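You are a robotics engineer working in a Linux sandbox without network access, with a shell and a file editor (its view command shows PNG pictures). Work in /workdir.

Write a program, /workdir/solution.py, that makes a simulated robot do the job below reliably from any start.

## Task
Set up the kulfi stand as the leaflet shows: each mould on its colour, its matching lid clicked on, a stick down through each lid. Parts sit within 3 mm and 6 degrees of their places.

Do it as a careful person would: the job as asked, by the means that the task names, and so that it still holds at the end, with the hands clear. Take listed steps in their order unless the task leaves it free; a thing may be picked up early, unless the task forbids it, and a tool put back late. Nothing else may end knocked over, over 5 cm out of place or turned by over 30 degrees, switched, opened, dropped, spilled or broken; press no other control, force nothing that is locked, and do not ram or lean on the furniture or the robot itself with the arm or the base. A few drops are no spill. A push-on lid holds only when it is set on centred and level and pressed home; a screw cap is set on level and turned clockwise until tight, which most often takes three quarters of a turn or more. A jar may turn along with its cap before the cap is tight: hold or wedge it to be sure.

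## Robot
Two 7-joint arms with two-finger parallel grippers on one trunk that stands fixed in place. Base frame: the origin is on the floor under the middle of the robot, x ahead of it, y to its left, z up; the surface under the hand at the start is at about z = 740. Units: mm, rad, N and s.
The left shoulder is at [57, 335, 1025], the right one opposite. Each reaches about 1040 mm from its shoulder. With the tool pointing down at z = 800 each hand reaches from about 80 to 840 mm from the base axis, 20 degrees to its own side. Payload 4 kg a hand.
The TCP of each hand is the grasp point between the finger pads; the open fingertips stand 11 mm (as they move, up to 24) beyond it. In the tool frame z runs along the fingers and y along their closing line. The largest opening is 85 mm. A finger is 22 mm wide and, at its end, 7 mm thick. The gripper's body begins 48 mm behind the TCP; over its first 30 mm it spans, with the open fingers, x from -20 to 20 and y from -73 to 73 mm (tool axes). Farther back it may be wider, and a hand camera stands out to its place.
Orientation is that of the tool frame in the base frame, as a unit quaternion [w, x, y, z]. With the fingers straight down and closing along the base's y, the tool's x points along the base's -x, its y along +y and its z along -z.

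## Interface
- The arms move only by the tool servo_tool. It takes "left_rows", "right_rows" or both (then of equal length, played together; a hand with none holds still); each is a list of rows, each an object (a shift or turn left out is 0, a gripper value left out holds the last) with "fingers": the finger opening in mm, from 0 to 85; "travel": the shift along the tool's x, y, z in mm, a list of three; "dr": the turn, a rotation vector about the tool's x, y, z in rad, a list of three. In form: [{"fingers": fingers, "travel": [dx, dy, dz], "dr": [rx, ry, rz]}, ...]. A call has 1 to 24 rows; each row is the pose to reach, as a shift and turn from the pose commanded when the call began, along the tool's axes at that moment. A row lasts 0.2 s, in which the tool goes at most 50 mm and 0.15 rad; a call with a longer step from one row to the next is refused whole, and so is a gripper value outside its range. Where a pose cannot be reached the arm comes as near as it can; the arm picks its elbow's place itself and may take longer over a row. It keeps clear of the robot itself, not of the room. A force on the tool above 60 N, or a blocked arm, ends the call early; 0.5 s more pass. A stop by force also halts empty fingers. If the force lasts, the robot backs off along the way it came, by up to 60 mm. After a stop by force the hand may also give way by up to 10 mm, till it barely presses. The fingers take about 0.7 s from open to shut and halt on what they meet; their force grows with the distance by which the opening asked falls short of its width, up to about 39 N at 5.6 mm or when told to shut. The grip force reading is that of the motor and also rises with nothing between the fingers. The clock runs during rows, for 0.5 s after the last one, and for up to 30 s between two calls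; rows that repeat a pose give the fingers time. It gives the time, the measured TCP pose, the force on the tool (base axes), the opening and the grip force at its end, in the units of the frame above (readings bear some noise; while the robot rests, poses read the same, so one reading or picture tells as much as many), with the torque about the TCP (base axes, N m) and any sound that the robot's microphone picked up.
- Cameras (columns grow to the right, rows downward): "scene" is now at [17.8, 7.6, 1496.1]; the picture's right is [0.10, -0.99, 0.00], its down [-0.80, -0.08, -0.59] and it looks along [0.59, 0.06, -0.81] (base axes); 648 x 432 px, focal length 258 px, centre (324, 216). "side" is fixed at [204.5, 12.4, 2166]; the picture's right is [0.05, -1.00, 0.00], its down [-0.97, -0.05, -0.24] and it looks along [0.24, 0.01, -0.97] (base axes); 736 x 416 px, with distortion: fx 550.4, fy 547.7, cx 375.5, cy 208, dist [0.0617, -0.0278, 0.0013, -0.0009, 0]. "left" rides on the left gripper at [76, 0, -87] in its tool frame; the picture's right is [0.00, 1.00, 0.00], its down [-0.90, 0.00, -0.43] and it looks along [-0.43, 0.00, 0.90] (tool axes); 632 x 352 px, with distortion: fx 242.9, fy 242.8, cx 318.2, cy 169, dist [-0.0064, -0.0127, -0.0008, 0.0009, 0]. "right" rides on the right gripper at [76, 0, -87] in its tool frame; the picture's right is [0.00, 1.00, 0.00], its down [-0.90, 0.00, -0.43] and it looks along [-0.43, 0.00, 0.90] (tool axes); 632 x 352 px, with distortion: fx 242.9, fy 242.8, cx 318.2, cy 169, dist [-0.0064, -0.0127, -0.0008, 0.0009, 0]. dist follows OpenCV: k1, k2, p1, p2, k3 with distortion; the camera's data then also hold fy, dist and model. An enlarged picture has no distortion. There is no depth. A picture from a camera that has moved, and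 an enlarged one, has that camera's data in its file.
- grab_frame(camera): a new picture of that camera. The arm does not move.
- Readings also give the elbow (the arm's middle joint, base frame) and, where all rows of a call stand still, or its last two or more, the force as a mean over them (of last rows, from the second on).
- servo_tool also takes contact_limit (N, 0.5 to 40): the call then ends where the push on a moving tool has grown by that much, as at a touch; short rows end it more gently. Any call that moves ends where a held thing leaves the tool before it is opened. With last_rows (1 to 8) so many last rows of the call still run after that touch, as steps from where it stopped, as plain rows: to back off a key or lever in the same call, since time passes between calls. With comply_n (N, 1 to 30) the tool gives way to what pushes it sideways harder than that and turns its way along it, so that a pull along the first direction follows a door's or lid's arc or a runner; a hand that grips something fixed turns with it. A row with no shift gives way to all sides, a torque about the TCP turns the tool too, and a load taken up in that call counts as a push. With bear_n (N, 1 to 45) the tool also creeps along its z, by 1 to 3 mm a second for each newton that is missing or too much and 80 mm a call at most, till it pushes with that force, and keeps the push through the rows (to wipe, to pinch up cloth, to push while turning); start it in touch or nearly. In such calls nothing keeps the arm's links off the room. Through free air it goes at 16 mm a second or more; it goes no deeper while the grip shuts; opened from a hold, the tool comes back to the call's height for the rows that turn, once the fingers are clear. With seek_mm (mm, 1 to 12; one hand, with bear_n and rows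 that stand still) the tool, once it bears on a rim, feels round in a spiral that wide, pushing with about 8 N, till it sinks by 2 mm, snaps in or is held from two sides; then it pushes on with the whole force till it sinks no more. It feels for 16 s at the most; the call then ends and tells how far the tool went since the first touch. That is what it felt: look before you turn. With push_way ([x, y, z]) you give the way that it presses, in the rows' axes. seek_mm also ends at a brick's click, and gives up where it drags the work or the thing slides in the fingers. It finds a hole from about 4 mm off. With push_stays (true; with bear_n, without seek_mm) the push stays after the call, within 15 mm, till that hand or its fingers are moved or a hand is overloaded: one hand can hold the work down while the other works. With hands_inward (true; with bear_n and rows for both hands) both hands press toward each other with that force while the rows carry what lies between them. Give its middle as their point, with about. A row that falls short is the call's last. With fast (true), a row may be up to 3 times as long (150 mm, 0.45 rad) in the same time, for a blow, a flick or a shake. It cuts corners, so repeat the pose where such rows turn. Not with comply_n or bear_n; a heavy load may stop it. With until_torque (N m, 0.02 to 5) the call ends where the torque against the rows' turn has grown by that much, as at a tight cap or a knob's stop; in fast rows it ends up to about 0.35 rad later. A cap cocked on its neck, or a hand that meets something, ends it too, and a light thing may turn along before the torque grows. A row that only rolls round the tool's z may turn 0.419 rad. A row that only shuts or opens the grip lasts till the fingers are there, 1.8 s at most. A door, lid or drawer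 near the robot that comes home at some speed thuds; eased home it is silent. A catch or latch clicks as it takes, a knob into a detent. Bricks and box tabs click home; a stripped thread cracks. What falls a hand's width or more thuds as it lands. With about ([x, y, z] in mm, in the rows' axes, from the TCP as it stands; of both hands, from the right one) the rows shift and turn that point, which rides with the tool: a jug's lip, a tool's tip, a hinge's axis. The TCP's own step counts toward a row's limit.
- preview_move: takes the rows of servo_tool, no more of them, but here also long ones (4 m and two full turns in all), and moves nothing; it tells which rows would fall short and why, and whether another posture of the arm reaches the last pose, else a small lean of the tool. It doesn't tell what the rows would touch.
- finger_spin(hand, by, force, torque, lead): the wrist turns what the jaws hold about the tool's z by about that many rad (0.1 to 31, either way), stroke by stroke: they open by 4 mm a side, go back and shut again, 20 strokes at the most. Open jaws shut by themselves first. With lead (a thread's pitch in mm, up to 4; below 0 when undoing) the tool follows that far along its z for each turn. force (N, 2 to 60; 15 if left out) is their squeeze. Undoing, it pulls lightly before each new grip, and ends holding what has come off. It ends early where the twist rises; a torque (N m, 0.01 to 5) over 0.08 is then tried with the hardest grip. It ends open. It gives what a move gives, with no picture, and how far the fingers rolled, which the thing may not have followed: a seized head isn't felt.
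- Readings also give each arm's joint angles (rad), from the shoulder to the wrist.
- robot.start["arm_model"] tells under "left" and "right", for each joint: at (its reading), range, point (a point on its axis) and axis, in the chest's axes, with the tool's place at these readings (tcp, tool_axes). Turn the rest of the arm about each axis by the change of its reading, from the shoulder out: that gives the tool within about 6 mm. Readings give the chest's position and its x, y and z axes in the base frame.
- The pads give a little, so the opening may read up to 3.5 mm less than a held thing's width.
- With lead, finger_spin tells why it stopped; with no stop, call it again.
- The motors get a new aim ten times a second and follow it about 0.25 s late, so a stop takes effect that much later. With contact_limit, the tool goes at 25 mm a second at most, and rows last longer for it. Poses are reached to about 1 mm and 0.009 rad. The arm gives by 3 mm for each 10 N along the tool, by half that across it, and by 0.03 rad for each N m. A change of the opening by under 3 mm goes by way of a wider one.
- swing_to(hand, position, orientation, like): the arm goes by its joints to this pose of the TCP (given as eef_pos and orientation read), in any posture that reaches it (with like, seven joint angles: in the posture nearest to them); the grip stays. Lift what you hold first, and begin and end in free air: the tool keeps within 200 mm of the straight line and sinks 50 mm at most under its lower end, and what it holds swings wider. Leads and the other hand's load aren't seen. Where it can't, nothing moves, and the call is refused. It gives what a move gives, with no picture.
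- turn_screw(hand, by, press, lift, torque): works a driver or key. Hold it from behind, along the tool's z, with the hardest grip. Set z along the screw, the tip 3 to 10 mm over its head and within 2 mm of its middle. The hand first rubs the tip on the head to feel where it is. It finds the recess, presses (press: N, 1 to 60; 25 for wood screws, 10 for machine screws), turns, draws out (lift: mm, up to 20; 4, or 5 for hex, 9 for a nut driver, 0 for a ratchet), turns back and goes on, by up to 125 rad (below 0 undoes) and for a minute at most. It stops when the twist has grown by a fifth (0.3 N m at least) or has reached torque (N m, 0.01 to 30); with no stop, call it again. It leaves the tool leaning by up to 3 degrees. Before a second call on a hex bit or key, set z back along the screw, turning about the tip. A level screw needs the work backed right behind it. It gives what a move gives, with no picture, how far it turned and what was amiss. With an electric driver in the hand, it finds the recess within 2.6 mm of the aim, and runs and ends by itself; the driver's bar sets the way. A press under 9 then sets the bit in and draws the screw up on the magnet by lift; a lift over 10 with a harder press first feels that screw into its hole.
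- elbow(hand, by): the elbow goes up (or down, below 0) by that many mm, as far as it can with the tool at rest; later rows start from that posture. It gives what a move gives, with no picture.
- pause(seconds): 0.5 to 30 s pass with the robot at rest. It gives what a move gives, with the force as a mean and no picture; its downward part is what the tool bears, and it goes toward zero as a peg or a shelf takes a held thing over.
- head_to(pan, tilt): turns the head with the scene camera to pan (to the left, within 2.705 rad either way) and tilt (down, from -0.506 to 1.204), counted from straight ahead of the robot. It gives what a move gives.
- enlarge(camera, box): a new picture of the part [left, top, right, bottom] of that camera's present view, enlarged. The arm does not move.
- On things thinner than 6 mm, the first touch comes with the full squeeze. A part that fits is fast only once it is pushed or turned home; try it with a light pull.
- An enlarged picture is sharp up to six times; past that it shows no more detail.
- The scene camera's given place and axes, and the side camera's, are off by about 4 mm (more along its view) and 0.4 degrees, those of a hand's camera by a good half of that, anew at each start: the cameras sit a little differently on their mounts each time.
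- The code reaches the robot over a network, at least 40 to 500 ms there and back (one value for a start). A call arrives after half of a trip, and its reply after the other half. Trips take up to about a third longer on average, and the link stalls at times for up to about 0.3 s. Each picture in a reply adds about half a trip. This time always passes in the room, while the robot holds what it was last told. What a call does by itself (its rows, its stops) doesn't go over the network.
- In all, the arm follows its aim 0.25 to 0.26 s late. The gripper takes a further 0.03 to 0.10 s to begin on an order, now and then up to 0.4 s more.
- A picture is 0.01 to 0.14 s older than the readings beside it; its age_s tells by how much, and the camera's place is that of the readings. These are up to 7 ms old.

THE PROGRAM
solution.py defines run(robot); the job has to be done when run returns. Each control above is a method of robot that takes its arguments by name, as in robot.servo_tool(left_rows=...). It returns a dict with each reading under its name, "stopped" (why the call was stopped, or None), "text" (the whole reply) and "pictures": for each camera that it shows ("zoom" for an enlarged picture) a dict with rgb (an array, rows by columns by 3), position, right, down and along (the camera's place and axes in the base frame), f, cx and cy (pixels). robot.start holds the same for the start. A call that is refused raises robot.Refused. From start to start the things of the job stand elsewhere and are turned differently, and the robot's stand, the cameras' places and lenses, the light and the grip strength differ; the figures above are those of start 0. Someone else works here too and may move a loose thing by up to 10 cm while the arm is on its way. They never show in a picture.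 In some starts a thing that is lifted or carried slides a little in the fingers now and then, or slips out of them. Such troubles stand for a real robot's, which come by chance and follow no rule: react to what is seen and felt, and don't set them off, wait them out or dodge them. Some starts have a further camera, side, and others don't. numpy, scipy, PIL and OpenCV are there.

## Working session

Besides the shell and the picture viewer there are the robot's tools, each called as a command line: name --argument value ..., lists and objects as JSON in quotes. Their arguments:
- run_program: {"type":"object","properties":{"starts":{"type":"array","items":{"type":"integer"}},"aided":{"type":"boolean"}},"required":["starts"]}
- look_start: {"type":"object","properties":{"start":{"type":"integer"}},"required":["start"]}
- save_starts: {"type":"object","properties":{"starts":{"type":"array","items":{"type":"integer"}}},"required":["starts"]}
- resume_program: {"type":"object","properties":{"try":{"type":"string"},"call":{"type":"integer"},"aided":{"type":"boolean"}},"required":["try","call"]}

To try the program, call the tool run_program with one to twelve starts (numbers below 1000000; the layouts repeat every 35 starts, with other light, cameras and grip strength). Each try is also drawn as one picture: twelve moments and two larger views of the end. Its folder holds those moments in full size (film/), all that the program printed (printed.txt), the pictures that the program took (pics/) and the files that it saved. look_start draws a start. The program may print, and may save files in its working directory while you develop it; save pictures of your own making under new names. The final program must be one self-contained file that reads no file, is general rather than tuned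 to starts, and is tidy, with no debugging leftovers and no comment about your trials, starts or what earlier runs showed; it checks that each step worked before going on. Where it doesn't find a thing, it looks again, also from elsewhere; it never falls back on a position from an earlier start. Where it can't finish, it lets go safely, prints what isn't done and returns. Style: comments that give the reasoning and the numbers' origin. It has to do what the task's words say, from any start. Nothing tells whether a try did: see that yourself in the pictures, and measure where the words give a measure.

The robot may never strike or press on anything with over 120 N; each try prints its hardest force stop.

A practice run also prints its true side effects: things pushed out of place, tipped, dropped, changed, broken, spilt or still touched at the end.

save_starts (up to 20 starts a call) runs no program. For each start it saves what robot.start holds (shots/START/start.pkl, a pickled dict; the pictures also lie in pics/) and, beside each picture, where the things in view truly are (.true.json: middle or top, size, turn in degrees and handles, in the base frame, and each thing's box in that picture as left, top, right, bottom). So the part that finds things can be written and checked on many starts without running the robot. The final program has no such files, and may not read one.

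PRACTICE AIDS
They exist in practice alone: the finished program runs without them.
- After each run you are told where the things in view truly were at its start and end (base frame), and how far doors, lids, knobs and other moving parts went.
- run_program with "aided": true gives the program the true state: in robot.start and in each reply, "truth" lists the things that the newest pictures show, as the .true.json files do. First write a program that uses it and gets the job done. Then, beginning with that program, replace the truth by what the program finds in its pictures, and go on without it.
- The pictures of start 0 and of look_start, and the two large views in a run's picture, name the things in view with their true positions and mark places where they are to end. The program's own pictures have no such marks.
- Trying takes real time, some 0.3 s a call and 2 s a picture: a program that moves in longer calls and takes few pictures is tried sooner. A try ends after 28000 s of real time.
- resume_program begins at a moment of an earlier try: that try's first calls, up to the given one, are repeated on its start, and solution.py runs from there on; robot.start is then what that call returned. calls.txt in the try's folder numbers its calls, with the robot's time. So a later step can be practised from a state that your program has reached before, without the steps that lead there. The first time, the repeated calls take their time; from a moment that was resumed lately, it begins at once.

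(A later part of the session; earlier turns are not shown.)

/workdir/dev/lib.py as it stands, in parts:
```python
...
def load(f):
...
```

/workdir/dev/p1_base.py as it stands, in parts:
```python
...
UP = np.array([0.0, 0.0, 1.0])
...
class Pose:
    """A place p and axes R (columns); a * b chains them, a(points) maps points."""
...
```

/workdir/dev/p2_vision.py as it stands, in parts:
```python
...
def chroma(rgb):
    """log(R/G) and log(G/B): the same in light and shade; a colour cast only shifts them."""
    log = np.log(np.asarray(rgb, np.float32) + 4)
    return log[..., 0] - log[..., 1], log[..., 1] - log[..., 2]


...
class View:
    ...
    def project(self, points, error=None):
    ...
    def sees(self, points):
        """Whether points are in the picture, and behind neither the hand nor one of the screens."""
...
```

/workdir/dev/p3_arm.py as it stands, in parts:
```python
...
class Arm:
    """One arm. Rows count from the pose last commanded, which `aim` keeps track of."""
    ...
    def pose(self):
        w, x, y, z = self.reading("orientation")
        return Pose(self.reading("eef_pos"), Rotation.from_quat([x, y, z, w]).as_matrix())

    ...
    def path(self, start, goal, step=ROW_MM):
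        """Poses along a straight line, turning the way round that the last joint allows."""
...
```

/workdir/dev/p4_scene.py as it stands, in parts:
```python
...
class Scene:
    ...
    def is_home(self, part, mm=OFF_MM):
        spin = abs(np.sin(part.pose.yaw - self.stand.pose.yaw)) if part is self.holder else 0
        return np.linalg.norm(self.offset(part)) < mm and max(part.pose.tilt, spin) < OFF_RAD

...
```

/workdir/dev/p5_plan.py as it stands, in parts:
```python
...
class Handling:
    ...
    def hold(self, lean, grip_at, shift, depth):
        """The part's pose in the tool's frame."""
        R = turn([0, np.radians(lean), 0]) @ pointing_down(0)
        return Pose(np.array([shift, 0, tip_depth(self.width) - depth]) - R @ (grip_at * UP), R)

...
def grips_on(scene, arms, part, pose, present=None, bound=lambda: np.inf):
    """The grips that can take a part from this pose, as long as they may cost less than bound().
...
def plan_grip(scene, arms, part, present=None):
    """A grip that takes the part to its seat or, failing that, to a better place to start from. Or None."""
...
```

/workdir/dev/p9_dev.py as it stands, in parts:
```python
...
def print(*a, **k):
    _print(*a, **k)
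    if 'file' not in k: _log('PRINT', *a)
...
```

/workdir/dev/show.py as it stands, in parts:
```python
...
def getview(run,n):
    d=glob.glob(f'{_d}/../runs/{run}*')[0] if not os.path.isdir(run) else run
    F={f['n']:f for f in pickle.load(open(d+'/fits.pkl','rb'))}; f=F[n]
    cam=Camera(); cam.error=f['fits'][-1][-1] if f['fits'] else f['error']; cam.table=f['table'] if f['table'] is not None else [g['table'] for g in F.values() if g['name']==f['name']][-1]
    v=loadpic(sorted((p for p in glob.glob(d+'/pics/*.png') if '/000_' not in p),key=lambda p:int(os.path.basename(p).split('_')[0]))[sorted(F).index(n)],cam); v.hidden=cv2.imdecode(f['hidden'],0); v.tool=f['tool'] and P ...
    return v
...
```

View /tmp/a.png

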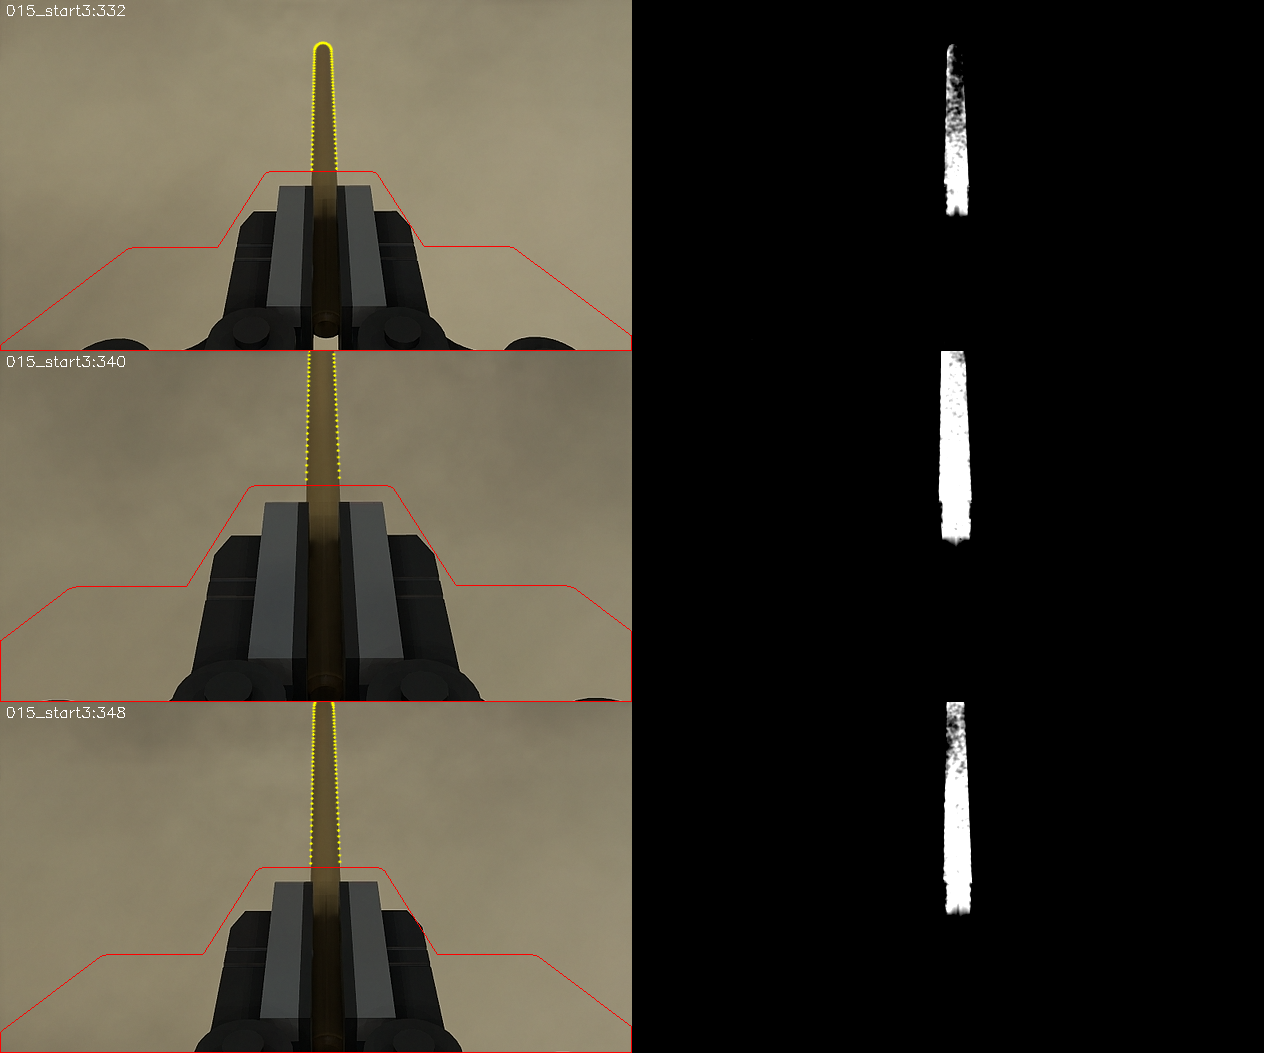

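```bash
cd /workdir/dev; cat > /tmp/c1.py <<'E'
import sys; sys.path.insert(0,'/workdir/dev')
from show import *
import re
for run in ['015_start1','015_start2','015_start3','013_start1','013_start2','013_start3','013_start4','014_start2']:
    d=f'/workdir/runs/{run}'
    F=pickle.load(open(d+'/fits.pkl','rb')); k=0
    for f in F:
        fs=[x for x in f['fits'] if 'stick' in x[0] and x[5]>0.7]
        if not fs or f['name']=='scene': continue
        k+=1
        if k>7: break
        v=getview(run,f['n']); x=fs[0]; P=Pose(x[3],x[4]); pts=P(np.linspace(6,129,6)[:,None]*UP); s=v.sees(pts)
        sm=cv2.GaussianBlur(v.rgb,(0,0),2); a,b=chroma(sm); a=a-v.camera.table[0]; b=b-v.camera.table[1]
        uv=v.project(pts[s]).astype(int)
        print(run,f['n'],' '.join('(%.2f %.2f %d)'%(a[j,i],b[j,i],sm[j,i].max()) for i,j in uv),'| bg %.2f %.2f %d'%(np.median(a),np.median(b),np.median(sm.max(-1))))
E
python3 /tmp/c1.py
```

```text
015_start1 393 (0.15 0.16 119) (0.14 0.30 78) (0.12 0.29 99) (0.10 0.26 98) (0.08 0.26 97) (0.08 0.23 98) | bg 0.14 0.19 119
015_start1 397 (0.14 0.15 123) (0.12 0.29 97) (0.11 0.28 105) (0.09 0.25 105) (0.08 0.23 106) (0.07 0.22 105) | bg 0.14 0.18 124
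015_start1 406 (0.07 0.21 99) (0.06 0.21 100) (0.05 0.20 103) (0.06 0.20 105) | bg 0.00 0.01 153
015_start1 418 (-0.50 0.50 77) (-0.48 0.44 114) (-0.49 0.47 103) (-0.77 0.82 70) (0.03 0.25 95) (0.07 0.22 100) | bg 0.00 0.01 133
015_start1 422 (0.14 0.17 129) (0.15 0.30 96) (0.13 0.27 103) (0.11 0.27 103) (0.11 0.26 105) (0.09 0.25 103) | bg 0.11 0.16 142
015_start1 425 (0.14 0.19 98) (0.14 0.28 105) (0.12 0.27 108) (0.10 0.27 106) (0.09 0.25 105) (0.09 0.25 105) | bg 0.12 0.18 137
015_start1 435 (0.07 0.22 102) (0.06 0.23 100) (0.05 0.23 98) | bg 0.00 0.01 119
015_start2 375 (0.15 0.19 117) (0.13 0.28 92) (0.11 0.26 100) (0.10 0.26 99) (0.10 0.25 100) (0.09 0.25 100) | bg 0.12 0.19 125
015_start2 379 (0.15 0.21 94) (0.12 0.27 105) (0.11 0.26 108) (0.10 0.25 106) (0.09 0.24 106) (0.08 0.24 105) | bg 0.13 0.19 125
015_start2 387 (0.06 0.21 109) (0.06 0.21 109) (0.07 0.21 113) (0.06 0.22 112) | bg -0.00 -0.00 84
015_start2 397 (0.06 0.23 94) (0.07 0.23 96) (0.06 0.23 94) (0.07 0.22 94) | bg 0.00 0.02 106
015_start2 408 (0.41 0.35 46) (0.58 0.80 129) (0.58 0.80 120) (0.61 0.99 104) (0.10 0.26 86) (0.09 0.26 89) | bg 0.01 0.03 126
015_start2 412 (0.15 0.18 109) (0.13 0.28 86) (0.10 0.27 95) (0.09 0.25 95) (0.07 0.23 96) (0.07 0.22 96) | bg 0.15 0.21 112
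015_start2 416 (0.14 0.17 114) (0.12 0.27 102) (0.09 0.26 105) (0.08 0.24 105) (0.08 0.21 108) (0.08 0.21 106) | bg 0.14 0.20 120
015_start3 297 (0.14 0.18 111) (0.13 0.30 77) (0.11 0.29 82) (0.11 0.27 83) (0.09 0.28 81) (0.08 0.27 82) | bg 0.02 0.02 116
015_start3 300 (0.14 0.16 109) (0.14 0.31 89) (0.12 0.28 91) (0.10 0.26 89) (0.10 0.27 89) (0.10 0.25 91) | bg 0.03 0.02 116
015_start3 307 (0.12 0.23 86) (0.10 0.24 86) (0.09 0.24 86) (0.06 0.24 85) | bg 0.00 0.01 118
015_start3 318 (0.47 0.41 66) (0.49 0.45 136) (0.51 0.48 131) (0.67 0.97 99) (0.15 0.29 83) (0.10 0.28 81) | bg 0.00 0.17 106
015_start3 321 (0.13 0.16 102) (0.17 0.38 66) (0.15 0.38 69) (0.15 0.39 67) (0.14 0.38 64) (0.14 0.37 62) | bg 0.14 0.19 97
015_start3 324 (0.12 0.15 102) (0.16 0.36 78) (0.15 0.35 76) (0.14 0.36 76) (0.14 0.36 74) (0.14 0.38 65) | bg 0.13 0.17 104
015_start3 332 (0.11 0.21 94) (0.11 0.22 94) (0.11 0.24 94) (0.10 0.27 94) | bg -0.00 0.00 146
013_start1 333 (0.14 0.16 113) (0.13 0.30 89) (0.11 0.27 95) (0.09 0.27 94) (0.09 0.25 95) (0.09 0.23 96) | bg 0.14 0.19 116
013_start1 345 (0.06 0.26 93) (0.06 0.22 97) (0.05 0.21 99) (0.04 0.20 97) (0.10 0.28 20) (0.07 0.25 22) | bg 0.00 0.01 140
013_start1 355 (-0.70 0.69 41) (-0.53 0.49 111) (-0.52 0.49 106) (-0.71 0.73 75) (0.03 0.26 91) (0.06 0.23 100) | bg -0.00 -0.01 113
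013_start1 358 (0.14 0.18 113) (0.15 0.29 93) (0.13 0.28 100) (0.11 0.27 99) (0.10 0.27 97) (0.09 0.26 94) | bg 0.07 0.10 136
013_start1 368 (0.11 0.26 110) (0.08 0.24 111) (0.06 0.23 109) (0.06 0.24 102) (0.17 0.34 15) (0.05 0.23 8) | bg 0.00 0.01 130
013_start1 380 (0.23 0.08 58) (0.53 0.61 149) (0.53 0.63 148) (0.69 1.69 93) (0.10 0.27 89) (0.07 0.26 98) | bg -0.00 0.01 125
013_start1 383 (0.13 0.15 121) (0.16 0.35 86) (0.15 0.35 88) (0.14 0.35 85) (0.13 0.35 84) (0.13 0.37 83) | bg 0.13 0.19 121
013_start2 316 (0.15 0.19 118) (0.13 0.27 100) (0.11 0.25 109) (0.10 0.25 108) (0.09 0.24 108) (0.08 0.24 108) | bg 0.08 0.14 136
013_start2 327 (0.10 0.25 113) (0.08 0.23 113) (0.08 0.22 114) (0.08 0.21 113) (0.06 0.26 28) (0.07 0.15 31) | bg 0.01 0.01 134
013_start2 336 (0.35 0.29 65) (0.55 0.70 145) (0.58 0.77 142) (0.61 0.97 136) (0.12 0.26 105) (0.08 0.24 109) | bg 0.01 0.02 145
013_start2 347 (0.13 0.17 113) (0.14 0.35 84) (0.13 0.35 84) (0.14 0.35 82) (0.13 0.35 83) (0.13 0.35 80) | bg 0.14 0.20 112
013_start4 319 (0.15 0.17 130) (0.14 0.28 105) (0.13 0.27 110) (0.10 0.26 110) (0.08 0.25 106) (0.08 0.25 111) | bg 0.03 0.02 145
013_start4 330 (0.10 0.24 113) (0.08 0.22 114) (0.08 0.23 116) (0.06 0.21 112) (0.08 0.28 26) (0.08 0.16 31) | bg 0.00 0.01 140
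013_start4 336 (0.08 0.22 117) (0.08 0.21 118) (0.07 0.20 117) (0.06 0.20 114) (0.06 0.27 29) (0.18 0.37 19) | bg 0.00 0.01 139
013_start4 347 (0.08 0.25 106) (0.06 0.23 107) (0.07 0.22 110) (0.06 0.22 101) (0.01 0.02 157) | bg 0.00 0.01 130
013_start4 357 (0.10 0.24 103) (0.06 0.24 103) (0.06 0.23 105) (0.07 0.23 93) (0.10 0.31 16) (0.00 0.03 147) | bg 0.00 0.01 125
013_start4 364 (0.11 0.25 109) (0.08 0.23 108) (0.08 0.22 109) (0.07 0.23 95) (0.14 0.29 13) (0.01 0.03 158) | bg 0.00 0.01 131
013_start4 372 (0.11 0.25 105) (0.09 0.23 106) (0.08 0.24 106) (0.08 0.25 91) (0.14 0.27 13) (0.01 0.02 152) | bg 0.00 0.01 126Traceback (most recent call last):
  File "/tmp/c1.py", line 6, in <module>
    F=pickle.load(open(d+'/fits.pkl','rb')); k=0
                  ~~~~^^^^^^^^^^^^^^^^^^^^
FileNotFoundError: [Errno 2] No such file or directory: '/workdir/runs/014_start2/fits.pkl'
```

```bash
cd /workdir/dev; cat > t11.py <<'E'
from show import *
from t10 import FakeRig
def scene_at(run,n):
    d=glob.glob(f'../runs/{run}*')[0]
    F=[f for f in pickle.load(open(d+'/fits.pkl','rb')) if f['n']<=n][-1]; S=Scene()
    for t,p in zip(S.things,F['scene']): t.pose=p and Pose(*p)
    for p in S.parts: p.done=bool(p.pose and S.is_home(p,4))
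    return S
arms=[Arm(FakeRig,n) for n in('left','right')]
if __name__=='__main__':
    S=scene_at('015_start19',140); m=S.moulds[3]
    print([(t.name,t.pose and t.middle) for t in S.things]); print(m.pose.p,m.pose.axis)
    G=list(grips_on(S,arms,m,m.pose)); print(len(G))
    for g in G[:40]: print(g.arm.name,round(g.cost,1),g.hold.axis,g.hold.p,g.pick.axis)
    print(plan_grip(S,arms,m))
E
python3 t11.py; grep -v "     fit" ../runs/015_start19/log.txt | cut -c1-150 | sed -n 50,62p; python3 show.py 015_start19:130,131
```

```text
[('stand', array([576.87,  -0.15, 750.7 ])), ('leaflet', array([768.65,  -0.02, 740.  ])), ('board with sockets', array([614.13, 270.24, 750.  ])), ('board with rings', array([ 615.87, -275.29,  750.  ])), ('holder', array([577.36,   0.18, 800.61])), ('orange mould', array([576.87,  93.32, 793.8 ])), ('green mould', array([577.31,  31.78, 793.49])), ('pink mould', array([577.22, -31.65, 793.72])), ('blue mould', array([ 654.72, -123.12,  756.07])), ('orange lid', array([ 444.91, -154.39,  746.01])), ('green lid', array([ 794.74, -350.22,  750.94])), ('pink lid', array([ 485.93, -379.13,  755.83])), ('blue lid', array([ 429.73, -294.34,  745.89])), ('stick for the orange mould', array([513.95, 195.34, 817.5 ])), ('stick for the green mould', array([588.15, 211.75, 817.5 ])), ('stick for the pink mould', array([662.36, 228.16, 817.5 ])), ('stick for the blue mould', array([736.56, 244.58, 817.5 ]))]
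[ 673.07 -161.04  750.43] [-0.43  0.89  0.13]
0
None
[131 t188]   seen blue mould [ 654.7 -123.1  756.1] tilt 82  ERR [-0.3  0.9 -0.9] tilt 83
[131 t188] PRINT There is no way to grip the blue mould.
[138 t195] SURVEY 135 missing [] [('stand', 577, 0, 751, 0), ('leaflet', 769, 0, 740, 0), ('board wit', 613, 270, 750, 0), ('board wit', 616, -275, 75
[142 t203]   seen blue mould [ 655.1 -123.2  756. ] tilt 82  ERR [ 0.1  0.8 -1. ] tilt 83
[142 t203] PRINT There is no way to grip the blue mould.
[149 t210] SURVEY 146 missing [] [('stand', 577, 0, 751, 0), ('leaflet', 769, 0, 740, 0), ('board wit', 614, 270, 750, 0), ('board wit', 616, -275, 75
[153 t217]   seen blue mould [ 655.  -123.2  756.2] tilt 82  ERR [-0.   0.8 -0.8] tilt 83
[153 t217] PRINT There is no way to grip the blue mould.
[160 t224] SURVEY 157 missing [] [('stand', 577, 0, 751, 0), ('leaflet', 769, 0, 740, 0), ('board wit', 613, 270, 750, 0), ('board wit', 616, -275, 75
[164 t232]   seen blue mould [ 655.1 -123.5  756.3] tilt 82  ERR [ 0.1  0.5 -0.7] tilt 83
[164 t232] PRINT There is no way to grip the blue mould.
[170 t238] SURVEY 167 missing [] [('stand', 577, 0, 751, 0), ('leaflet', 769, 0, 740, 0), ('board wit', 614, 271, 750, 0), ('board wit', 616, -275, 75
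[173 t245]   seen blue mould [ 654.9 -123.4  756.3] tilt 82  ERR [-0.1  0.6 -0.7] tilt 83
```

View /tmp/a.png

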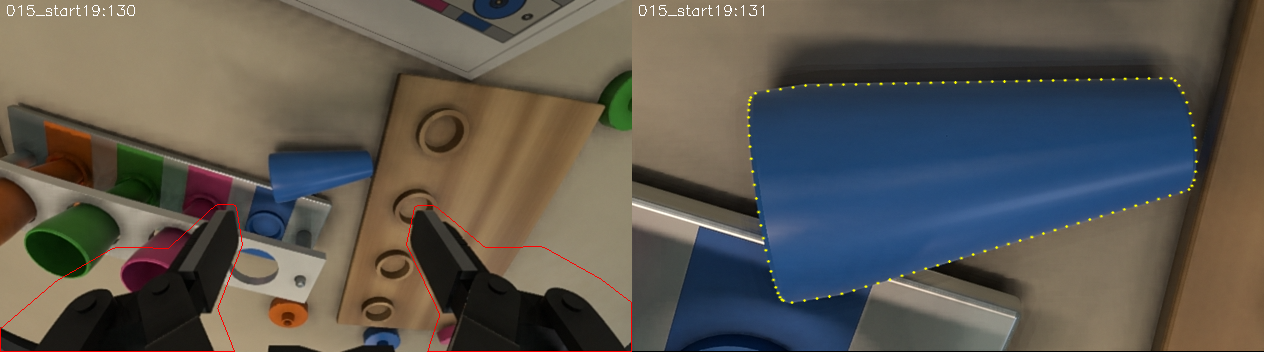

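```bash
cd /workdir/dev; grep -h "fit .* stand" ../runs/015_start*/log.txt | cut -c1-130; python3 show.py m=bamboo 015_start19:95 015_start3:455,462
```

```text
[23 t57]     fit 10 stand [574.8   0.5 750.7] d [ 6.  -1.3  0. ] tilt 0.0 sup 0.95 fill 1.00 n 1365
[43 t95]     fit 28 stand [574.5   0.9 750.7] d [-0.3  0.4 -0. ] tilt 0.0 sup 0.97 fill 1.00 n 1356
[63 t128]     fit 63 stand [574.5   1.3 750.7] d [-0.1  0.6  0. ] tilt 0.0 sup 0.99 fill 1.00 n 141
[95 t178]     fit 95 stand [574.3   0.6 750.7] d [-0.4 -0.   0. ] tilt 0.0 sup 0.89 fill 0.98 n 72
[125 t230]     fit 125 stand [574.8   0.2 750.7] d [ 0.1 -0.4  0. ] tilt 0.0 sup 1.00 fill 1.00 n 72
[152 t278]     fit 152 stand [574.1   0.7 750.7] d [-0.5 -0.   0. ] tilt 0.0 sup 1.00 fill 1.00 n 63
[181 t329]     fit 181 stand [574.6   0.4 750.7] d [-0.1 -0.3  0. ] tilt 0.0 sup 1.00 fill 1.00 n 51
[260 t452]     fit 257 stand [574.5   0.5 750.7] d [-0.1 -0.2 -0. ] tilt 0.0 sup 0.82 fill 1.00 n 202
[345 t587]     fit 341 stand [574.6   0.5 750.7] d [-0.1 -0.2  0. ] tilt 0.0 sup 0.94 fill 1.00 n 148
[19 t38]     fit 9 stand [575.5   0.2 750.7] d [ 7.2  1.8 -0. ] tilt 0.0 sup 0.95 fill 1.00 n 1319
[32 t61]     fit 22 stand [575.3  -0.4 750.7] d [-0.2 -0.6 -0. ] tilt 0.0 sup 0.93 fill 0.99 n 1317
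[48 t82]     fit 48 stand [575.1  -0.4 750.7] d [-0.3 -0.3 -0. ] tilt 0.0 sup 0.99 fill 1.00 n 149
[71 t113]     fit 71 stand [575.6   0.4 750.7] d [0.2 0.5 0. ] tilt 0.0 sup 1.00 fill 1.00 n 107
[95 t142]     fit 95 stand [576.9  -0.1 750.7] d [ 1.5 -0.   0. ] tilt 0.0 sup 0.88 fill 1.00 n 80
[120 t173]     fit 120 stand [576.2   0.7 750.7] d [-0.7  0.9  0. ] tilt 0.0 sup 0.96 fill 1.00 n 47
[22 t46]     fit 10 stand [452.3  26.  750.7] d [-2.6  7.3 -0. ] tilt 0.0 sup 0.96 fill 1.00 n 1359
[40 t78]     fit 27 stand [451.4  25.2 750.7] d [-0.9 -0.8  0. ] tilt 0.0 sup 0.95 fill 1.00 n 1383
[60 t107]     fit 60 stand [451.7  25.8 750.7] d [-0.2  0.2 -0. ] tilt 0.0 sup 0.98 fill 1.00 n 137
[91 t153]     fit 91 stand [452.5  25.5 750.7] d [ 0.6 -0.2 -0. ] tilt 0.0 sup 0.96 fill 1.00 n 68
[117 t193]     fit 117 stand [452.2  25.6 750.7] d [ 0.3 -0.1  0. ] tilt 0.0 sup 0.95 fill 1.00 n 84
[143 t232]     fit 143 stand [451.9  24.7 750.7] d [-0. -1. -0.] tilt 0.0 sup 0.96 fill 1.00 n 57
[171 t272]     fit 171 stand [452.7  26.2 750.7] d [0.8 0.6 0. ] tilt 0.0 sup 0.88 fill 1.00 n 48
[220 t352]     fit 217 stand [451.7  25.8 750.7] d [-0.2  0.2  0. ] tilt 0.0 sup 0.90 fill 1.00 n 238
[322 t522]     fit 319 stand [452.3  26.  750.7] d [0.4 0.4 0. ] tilt 0.0 sup 0.94 fill 1.00 n 182
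[368 t591]     fit 365 stand [452.4  26.1 750.7] d [0.5 0.5 0. ] tilt 0.0 sup 0.97 fill 0.99 n 184
[19 t41]     fit 9 stand [575.5  50.1 750.7] d [ 1.9 -0.2 -0. ] tilt 0.0 sup 0.96 fill 1.00 n 1351
[32 t65]     fit 22 stand [575.3  49.4 750.7] d [-0.2 -0.7 -0. ] tilt 0.0 sup 0.98 fill 1.00 n 1354
[46 t85]     fit 46 stand [575.4  49.7 750.7] d [-0.  -0.1  0. ] tilt 0.0 sup 0.90 fill 1.00 n 147
[70 t121]     fit 70 stand [576.1  49.9 750.7] d [ 0.7  0.1 -0. ] tilt 0.0 sup 1.00 fill 1.00 n 92
[96 t160]     fit 96 stand [575.6  49.9 750.7] d [ 0.2  0.2 -0. ] tilt 0.0 sup 0.96 fill 1.00 n 98
[118 t191]     fit 118 stand [575.5  49.3 750.7] d [ 0.1 -0.4 -0. ] tilt 0.0 sup 1.00 fill 1.00 n 79
[141 t223]     fit 141 stand [575.8  49.6 750.7] d [ 0.4 -0.2  0. ] tilt 0.0 sup 0.96 fill 1.00 n 49
[220 t336]     fit 217 stand [575.3  50.1 750.7] d [-0.1  0.3 -0. ] tilt 0.0 sup 0.84 fill 1.00 n 178
[260 t403]     fit 257 stand [575.3  50.2 750.7] d [-0.1  0.4 -0. ] tilt 0.0 sup 0.97 fill 1.00 n 198
[364 t559]     fit 361 stand [575.1  49.3 750.7] d [-0.2 -0.9 -0. ] tilt 0.0 sup 0.99 fill 1.00 n 192Traceback (most recent call last):
  File "/workdir/dev/show.py", line 17, in <module>
    v=getview(run,int(n)); best={}
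  File "/workdir/dev/show.py", line 6, in getview
    F={f['n']:f for f in pickle.load(open(d+'/fits.pkl','rb'))}; f=F[n]
                                                                   ~^^^
KeyError: 455
```

View /tmp/a.png

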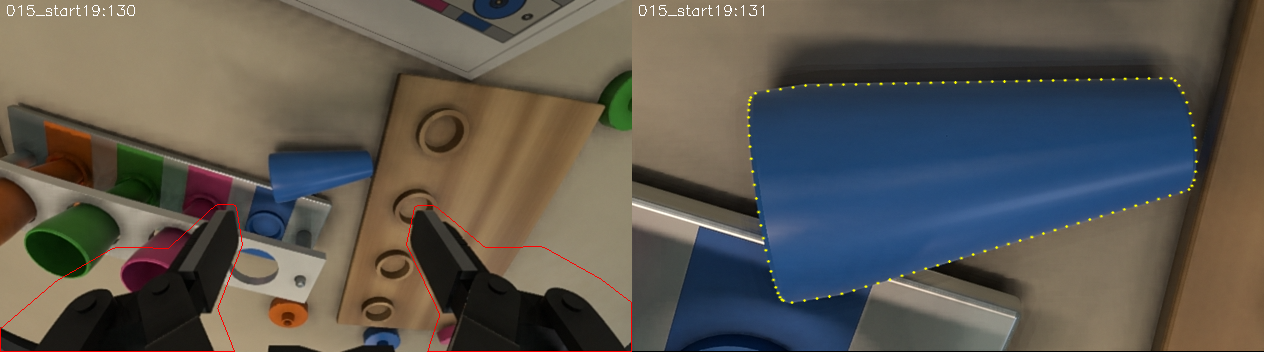

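```bash
cd /workdir/dev; python3 show.py m=bamboo 015_start19:95 015_start3:453,452
```

```text
(no output)
```

View /tmp/a.png

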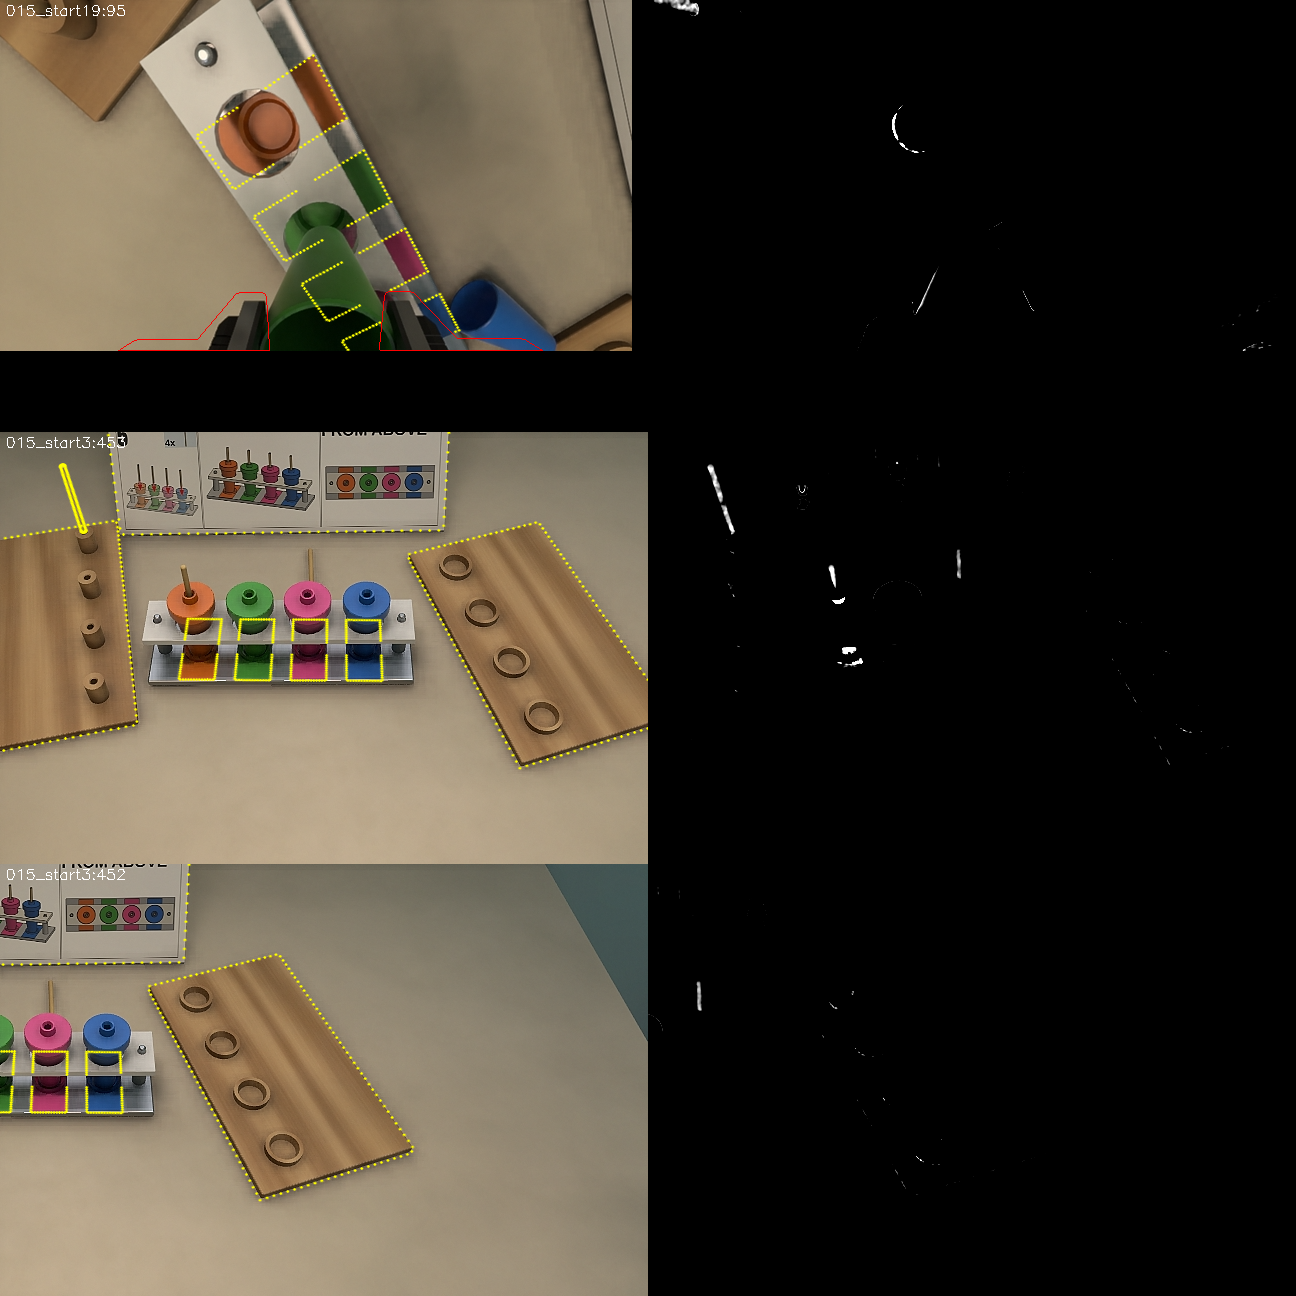

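```bash
cd /workdir; grep -v "     fit" runs/015_start2/log.txt | cut -c1-150 | grep  "FETCHED\|in hand\|!!.*left the\|PRINT\|FOUND" | head -50
```

```text
[53 t99] FETCHED holder left lean -0 cost 1.1 [ 1.4  0.  17.3] 
[59 t107]   in hand [ 1.9  0.7 18.2] lean 0.1 0.1  ERR [-0.1 -0.9 -0.9] tilt 0
[82 t143] FETCHED green mould right lean -0 cost 0.0 [-0.6  0.   9.6] 
[90 t153]   in hand [-0.7  0.4  9.6] lean 0.5 -0.1  ERR [ 0.  -0.4 -0.8] tilt 0
[111 t185] FETCHED pink mould right lean -0 cost 0.0 [0.4 0.  8.5] 
[116 t193]   in hand [0.2 0.3 9.5] lean 0.3 0.2  ERR [-0.  -0.3 -0.3] tilt 0
[138 t226] FETCHED orange mould right lean -0 cost 0.1 [1.1 0.  9. ] 
[142 t232]   in hand [1.3 0.  9.4] lean 0.3 0.1  ERR [-0.3 -0.  -0.1] tilt 1
[165 t266] FETCHED blue mould right lean -0 cost 0.2 [-0.1  0.   8.2] 
[170 t272]   in hand [-0.4 -0.   9.1] lean -0.2 -0.5  ERR [-0.1 -0.1 -0.2] tilt 0
[192 t312] FETCHED orange lid left lean -0 cost 0.4 [ 0.6  0.  17.6] 
[196 t318]   in hand [ 0.4  0.8 17.8] lean -0.9 0.2  ERR [-0.5 -0.8 -1.1] tilt 1
[233 t377] FETCHED blue lid right lean -0 cost 0.0 [-1.9  0.  17.3] 
[239 t388]   in hand [-1.7  0.1 17.8] lean 0.1 0.1  ERR [ 0.2 -0.  -0.6] tilt 0
[271 t442] FETCHED green lid left lean -0 cost 1.4 [ 0.3  0.  21.2] 
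[272 t444]   !! servo_tool stopped in row 4 (left hand): the held thing left the tool; the commanded pose is now the measured one None [ 541.9 -163.8 
[272 t444] PRINT The left arm was stopped: stopped in row 4 (left hand): the held thing left the tool; the commanded pose is now the measured one.
[285 t469] FOUND green lid [ 553.  -148.   744.7] tilt 2  ERR [ 0.2 -1.  -0.8] tilt 0
[294 t483] FETCHED green lid right lean -0 cost 0.5 [-0.4  0.  18.9] 
[299 t490]   in hand [ 0.1  0.1 19.3] lean -0.5 0.2  ERR [ 0.4  0.  -0.1] tilt 1
[339 t549] FETCHED pink lid right lean -12 cost 1.9 [-4.7  0.  18.5] 
[345 t558]   in hand [-5.2  0.2 20.2] lean -12.0 -0.3  ERR [-0.1  0.2 -0.6] tilt 0
[382 t615] FETCHED stick for the orange mould left lean -0 cost 0.0 [ 1.   0.  11.7] 
[387 t621]   in hand [-1.8  0.7 13.7] lean 0.4 0.1  ERR [-1.7  0.1 -1.5] tilt 0
[388 t621] PRINT The orange lid is not where it was.
[397 t635]   in hand [-3.4  0.3 15.5] lean 0.8 0.0  ERR [-1.4  1.9 -4.3] tilt 0
[419 t671] FETCHED stick for the green mould left lean -0 cost 0.0 [-0.4  0.  11.8] 
[424 t678]   in hand [-2.   0.5 13. ] lean 0.3 0.1  ERR [-1.3 -0.3 -0.2] tilt 0
[447 t714] FETCHED stick for the pink mould left lean -0 cost 0.0 [ 0.6  0.  11.7] 
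[452 t720]   in hand [ 4.6  0.2 10.7] lean -7.2 0.2  ERR [-2.7  0.1  1.6] tilt 0
[462 t734]   in hand [ 7.1  0.5 11.7] lean -12.5 0.5  ERR [-3.9 -0.3  1.4] tilt 7
[471 t748]   in hand [10.9 -0.  13.3] lean -18.2 -0.9  ERR [-0.8 -7.6 -1. ] tilt 15
[472 t748] PRINT The pink lid is not where it was.
[483 t767]   in hand [5.6 0.6 9.3] lean -2.7 -0.0  ERR [-0.   0.   2.5] tilt 21
[484 t767] PRINT The pink lid is not where it was.
[494 t783]   in hand [2.9 0.6 8.5] lean -2.4 -0.2  ERR [-1.2  0.8  3.7] tilt 5
[495 t783] PRINT The pink lid is not where it was.
[504 t798]   in hand [2.2 0.4 6.4] lean -2.0 0.0  ERR [-1.4  0.6  6. ] tilt 5
[505 t798] PRINT The pink lid is not where it was.
[515 t813]   in hand [1.3 0.8 4.8] lean -1.2 0.0  ERR [-2.2  0.7  7.3] tilt 4
[516 t813] PRINT The pink lid is not where it was.
[525 t828]   in hand [0.6 0.7 4.8] lean -1.7 -0.2  ERR [-2.3  2.2  8.9] tilt 3
[526 t828] PRINT The pink lid is not where it was.
[535 t842]   in hand [-1.6  0.8  5.8] lean 1.4 0.1  ERR [-1.7  1.4  7.2] tilt 4
[536 t842] PRINT The pink lid is not where it was.
[546 t858]   in hand [-1.1  0.6  5.1] lean -0.0 0.1  ERR [-1.9  1.5  8. ] tilt 1
[547 t858] PRINT The pink lid is not where it was.
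[556 t872]   in hand [-1.7  0.7  5.3] lean 0.9 -0.0  ERR [-2.5  1.5  8.5] tilt 2
[557 t872] PRINT The pink lid is not where it was.
[567 t888]   in hand [-5.3 -0.1  7.3] lean 5.6 0.1  ERR [-1.6  1.4  5.4] tilt 1
```

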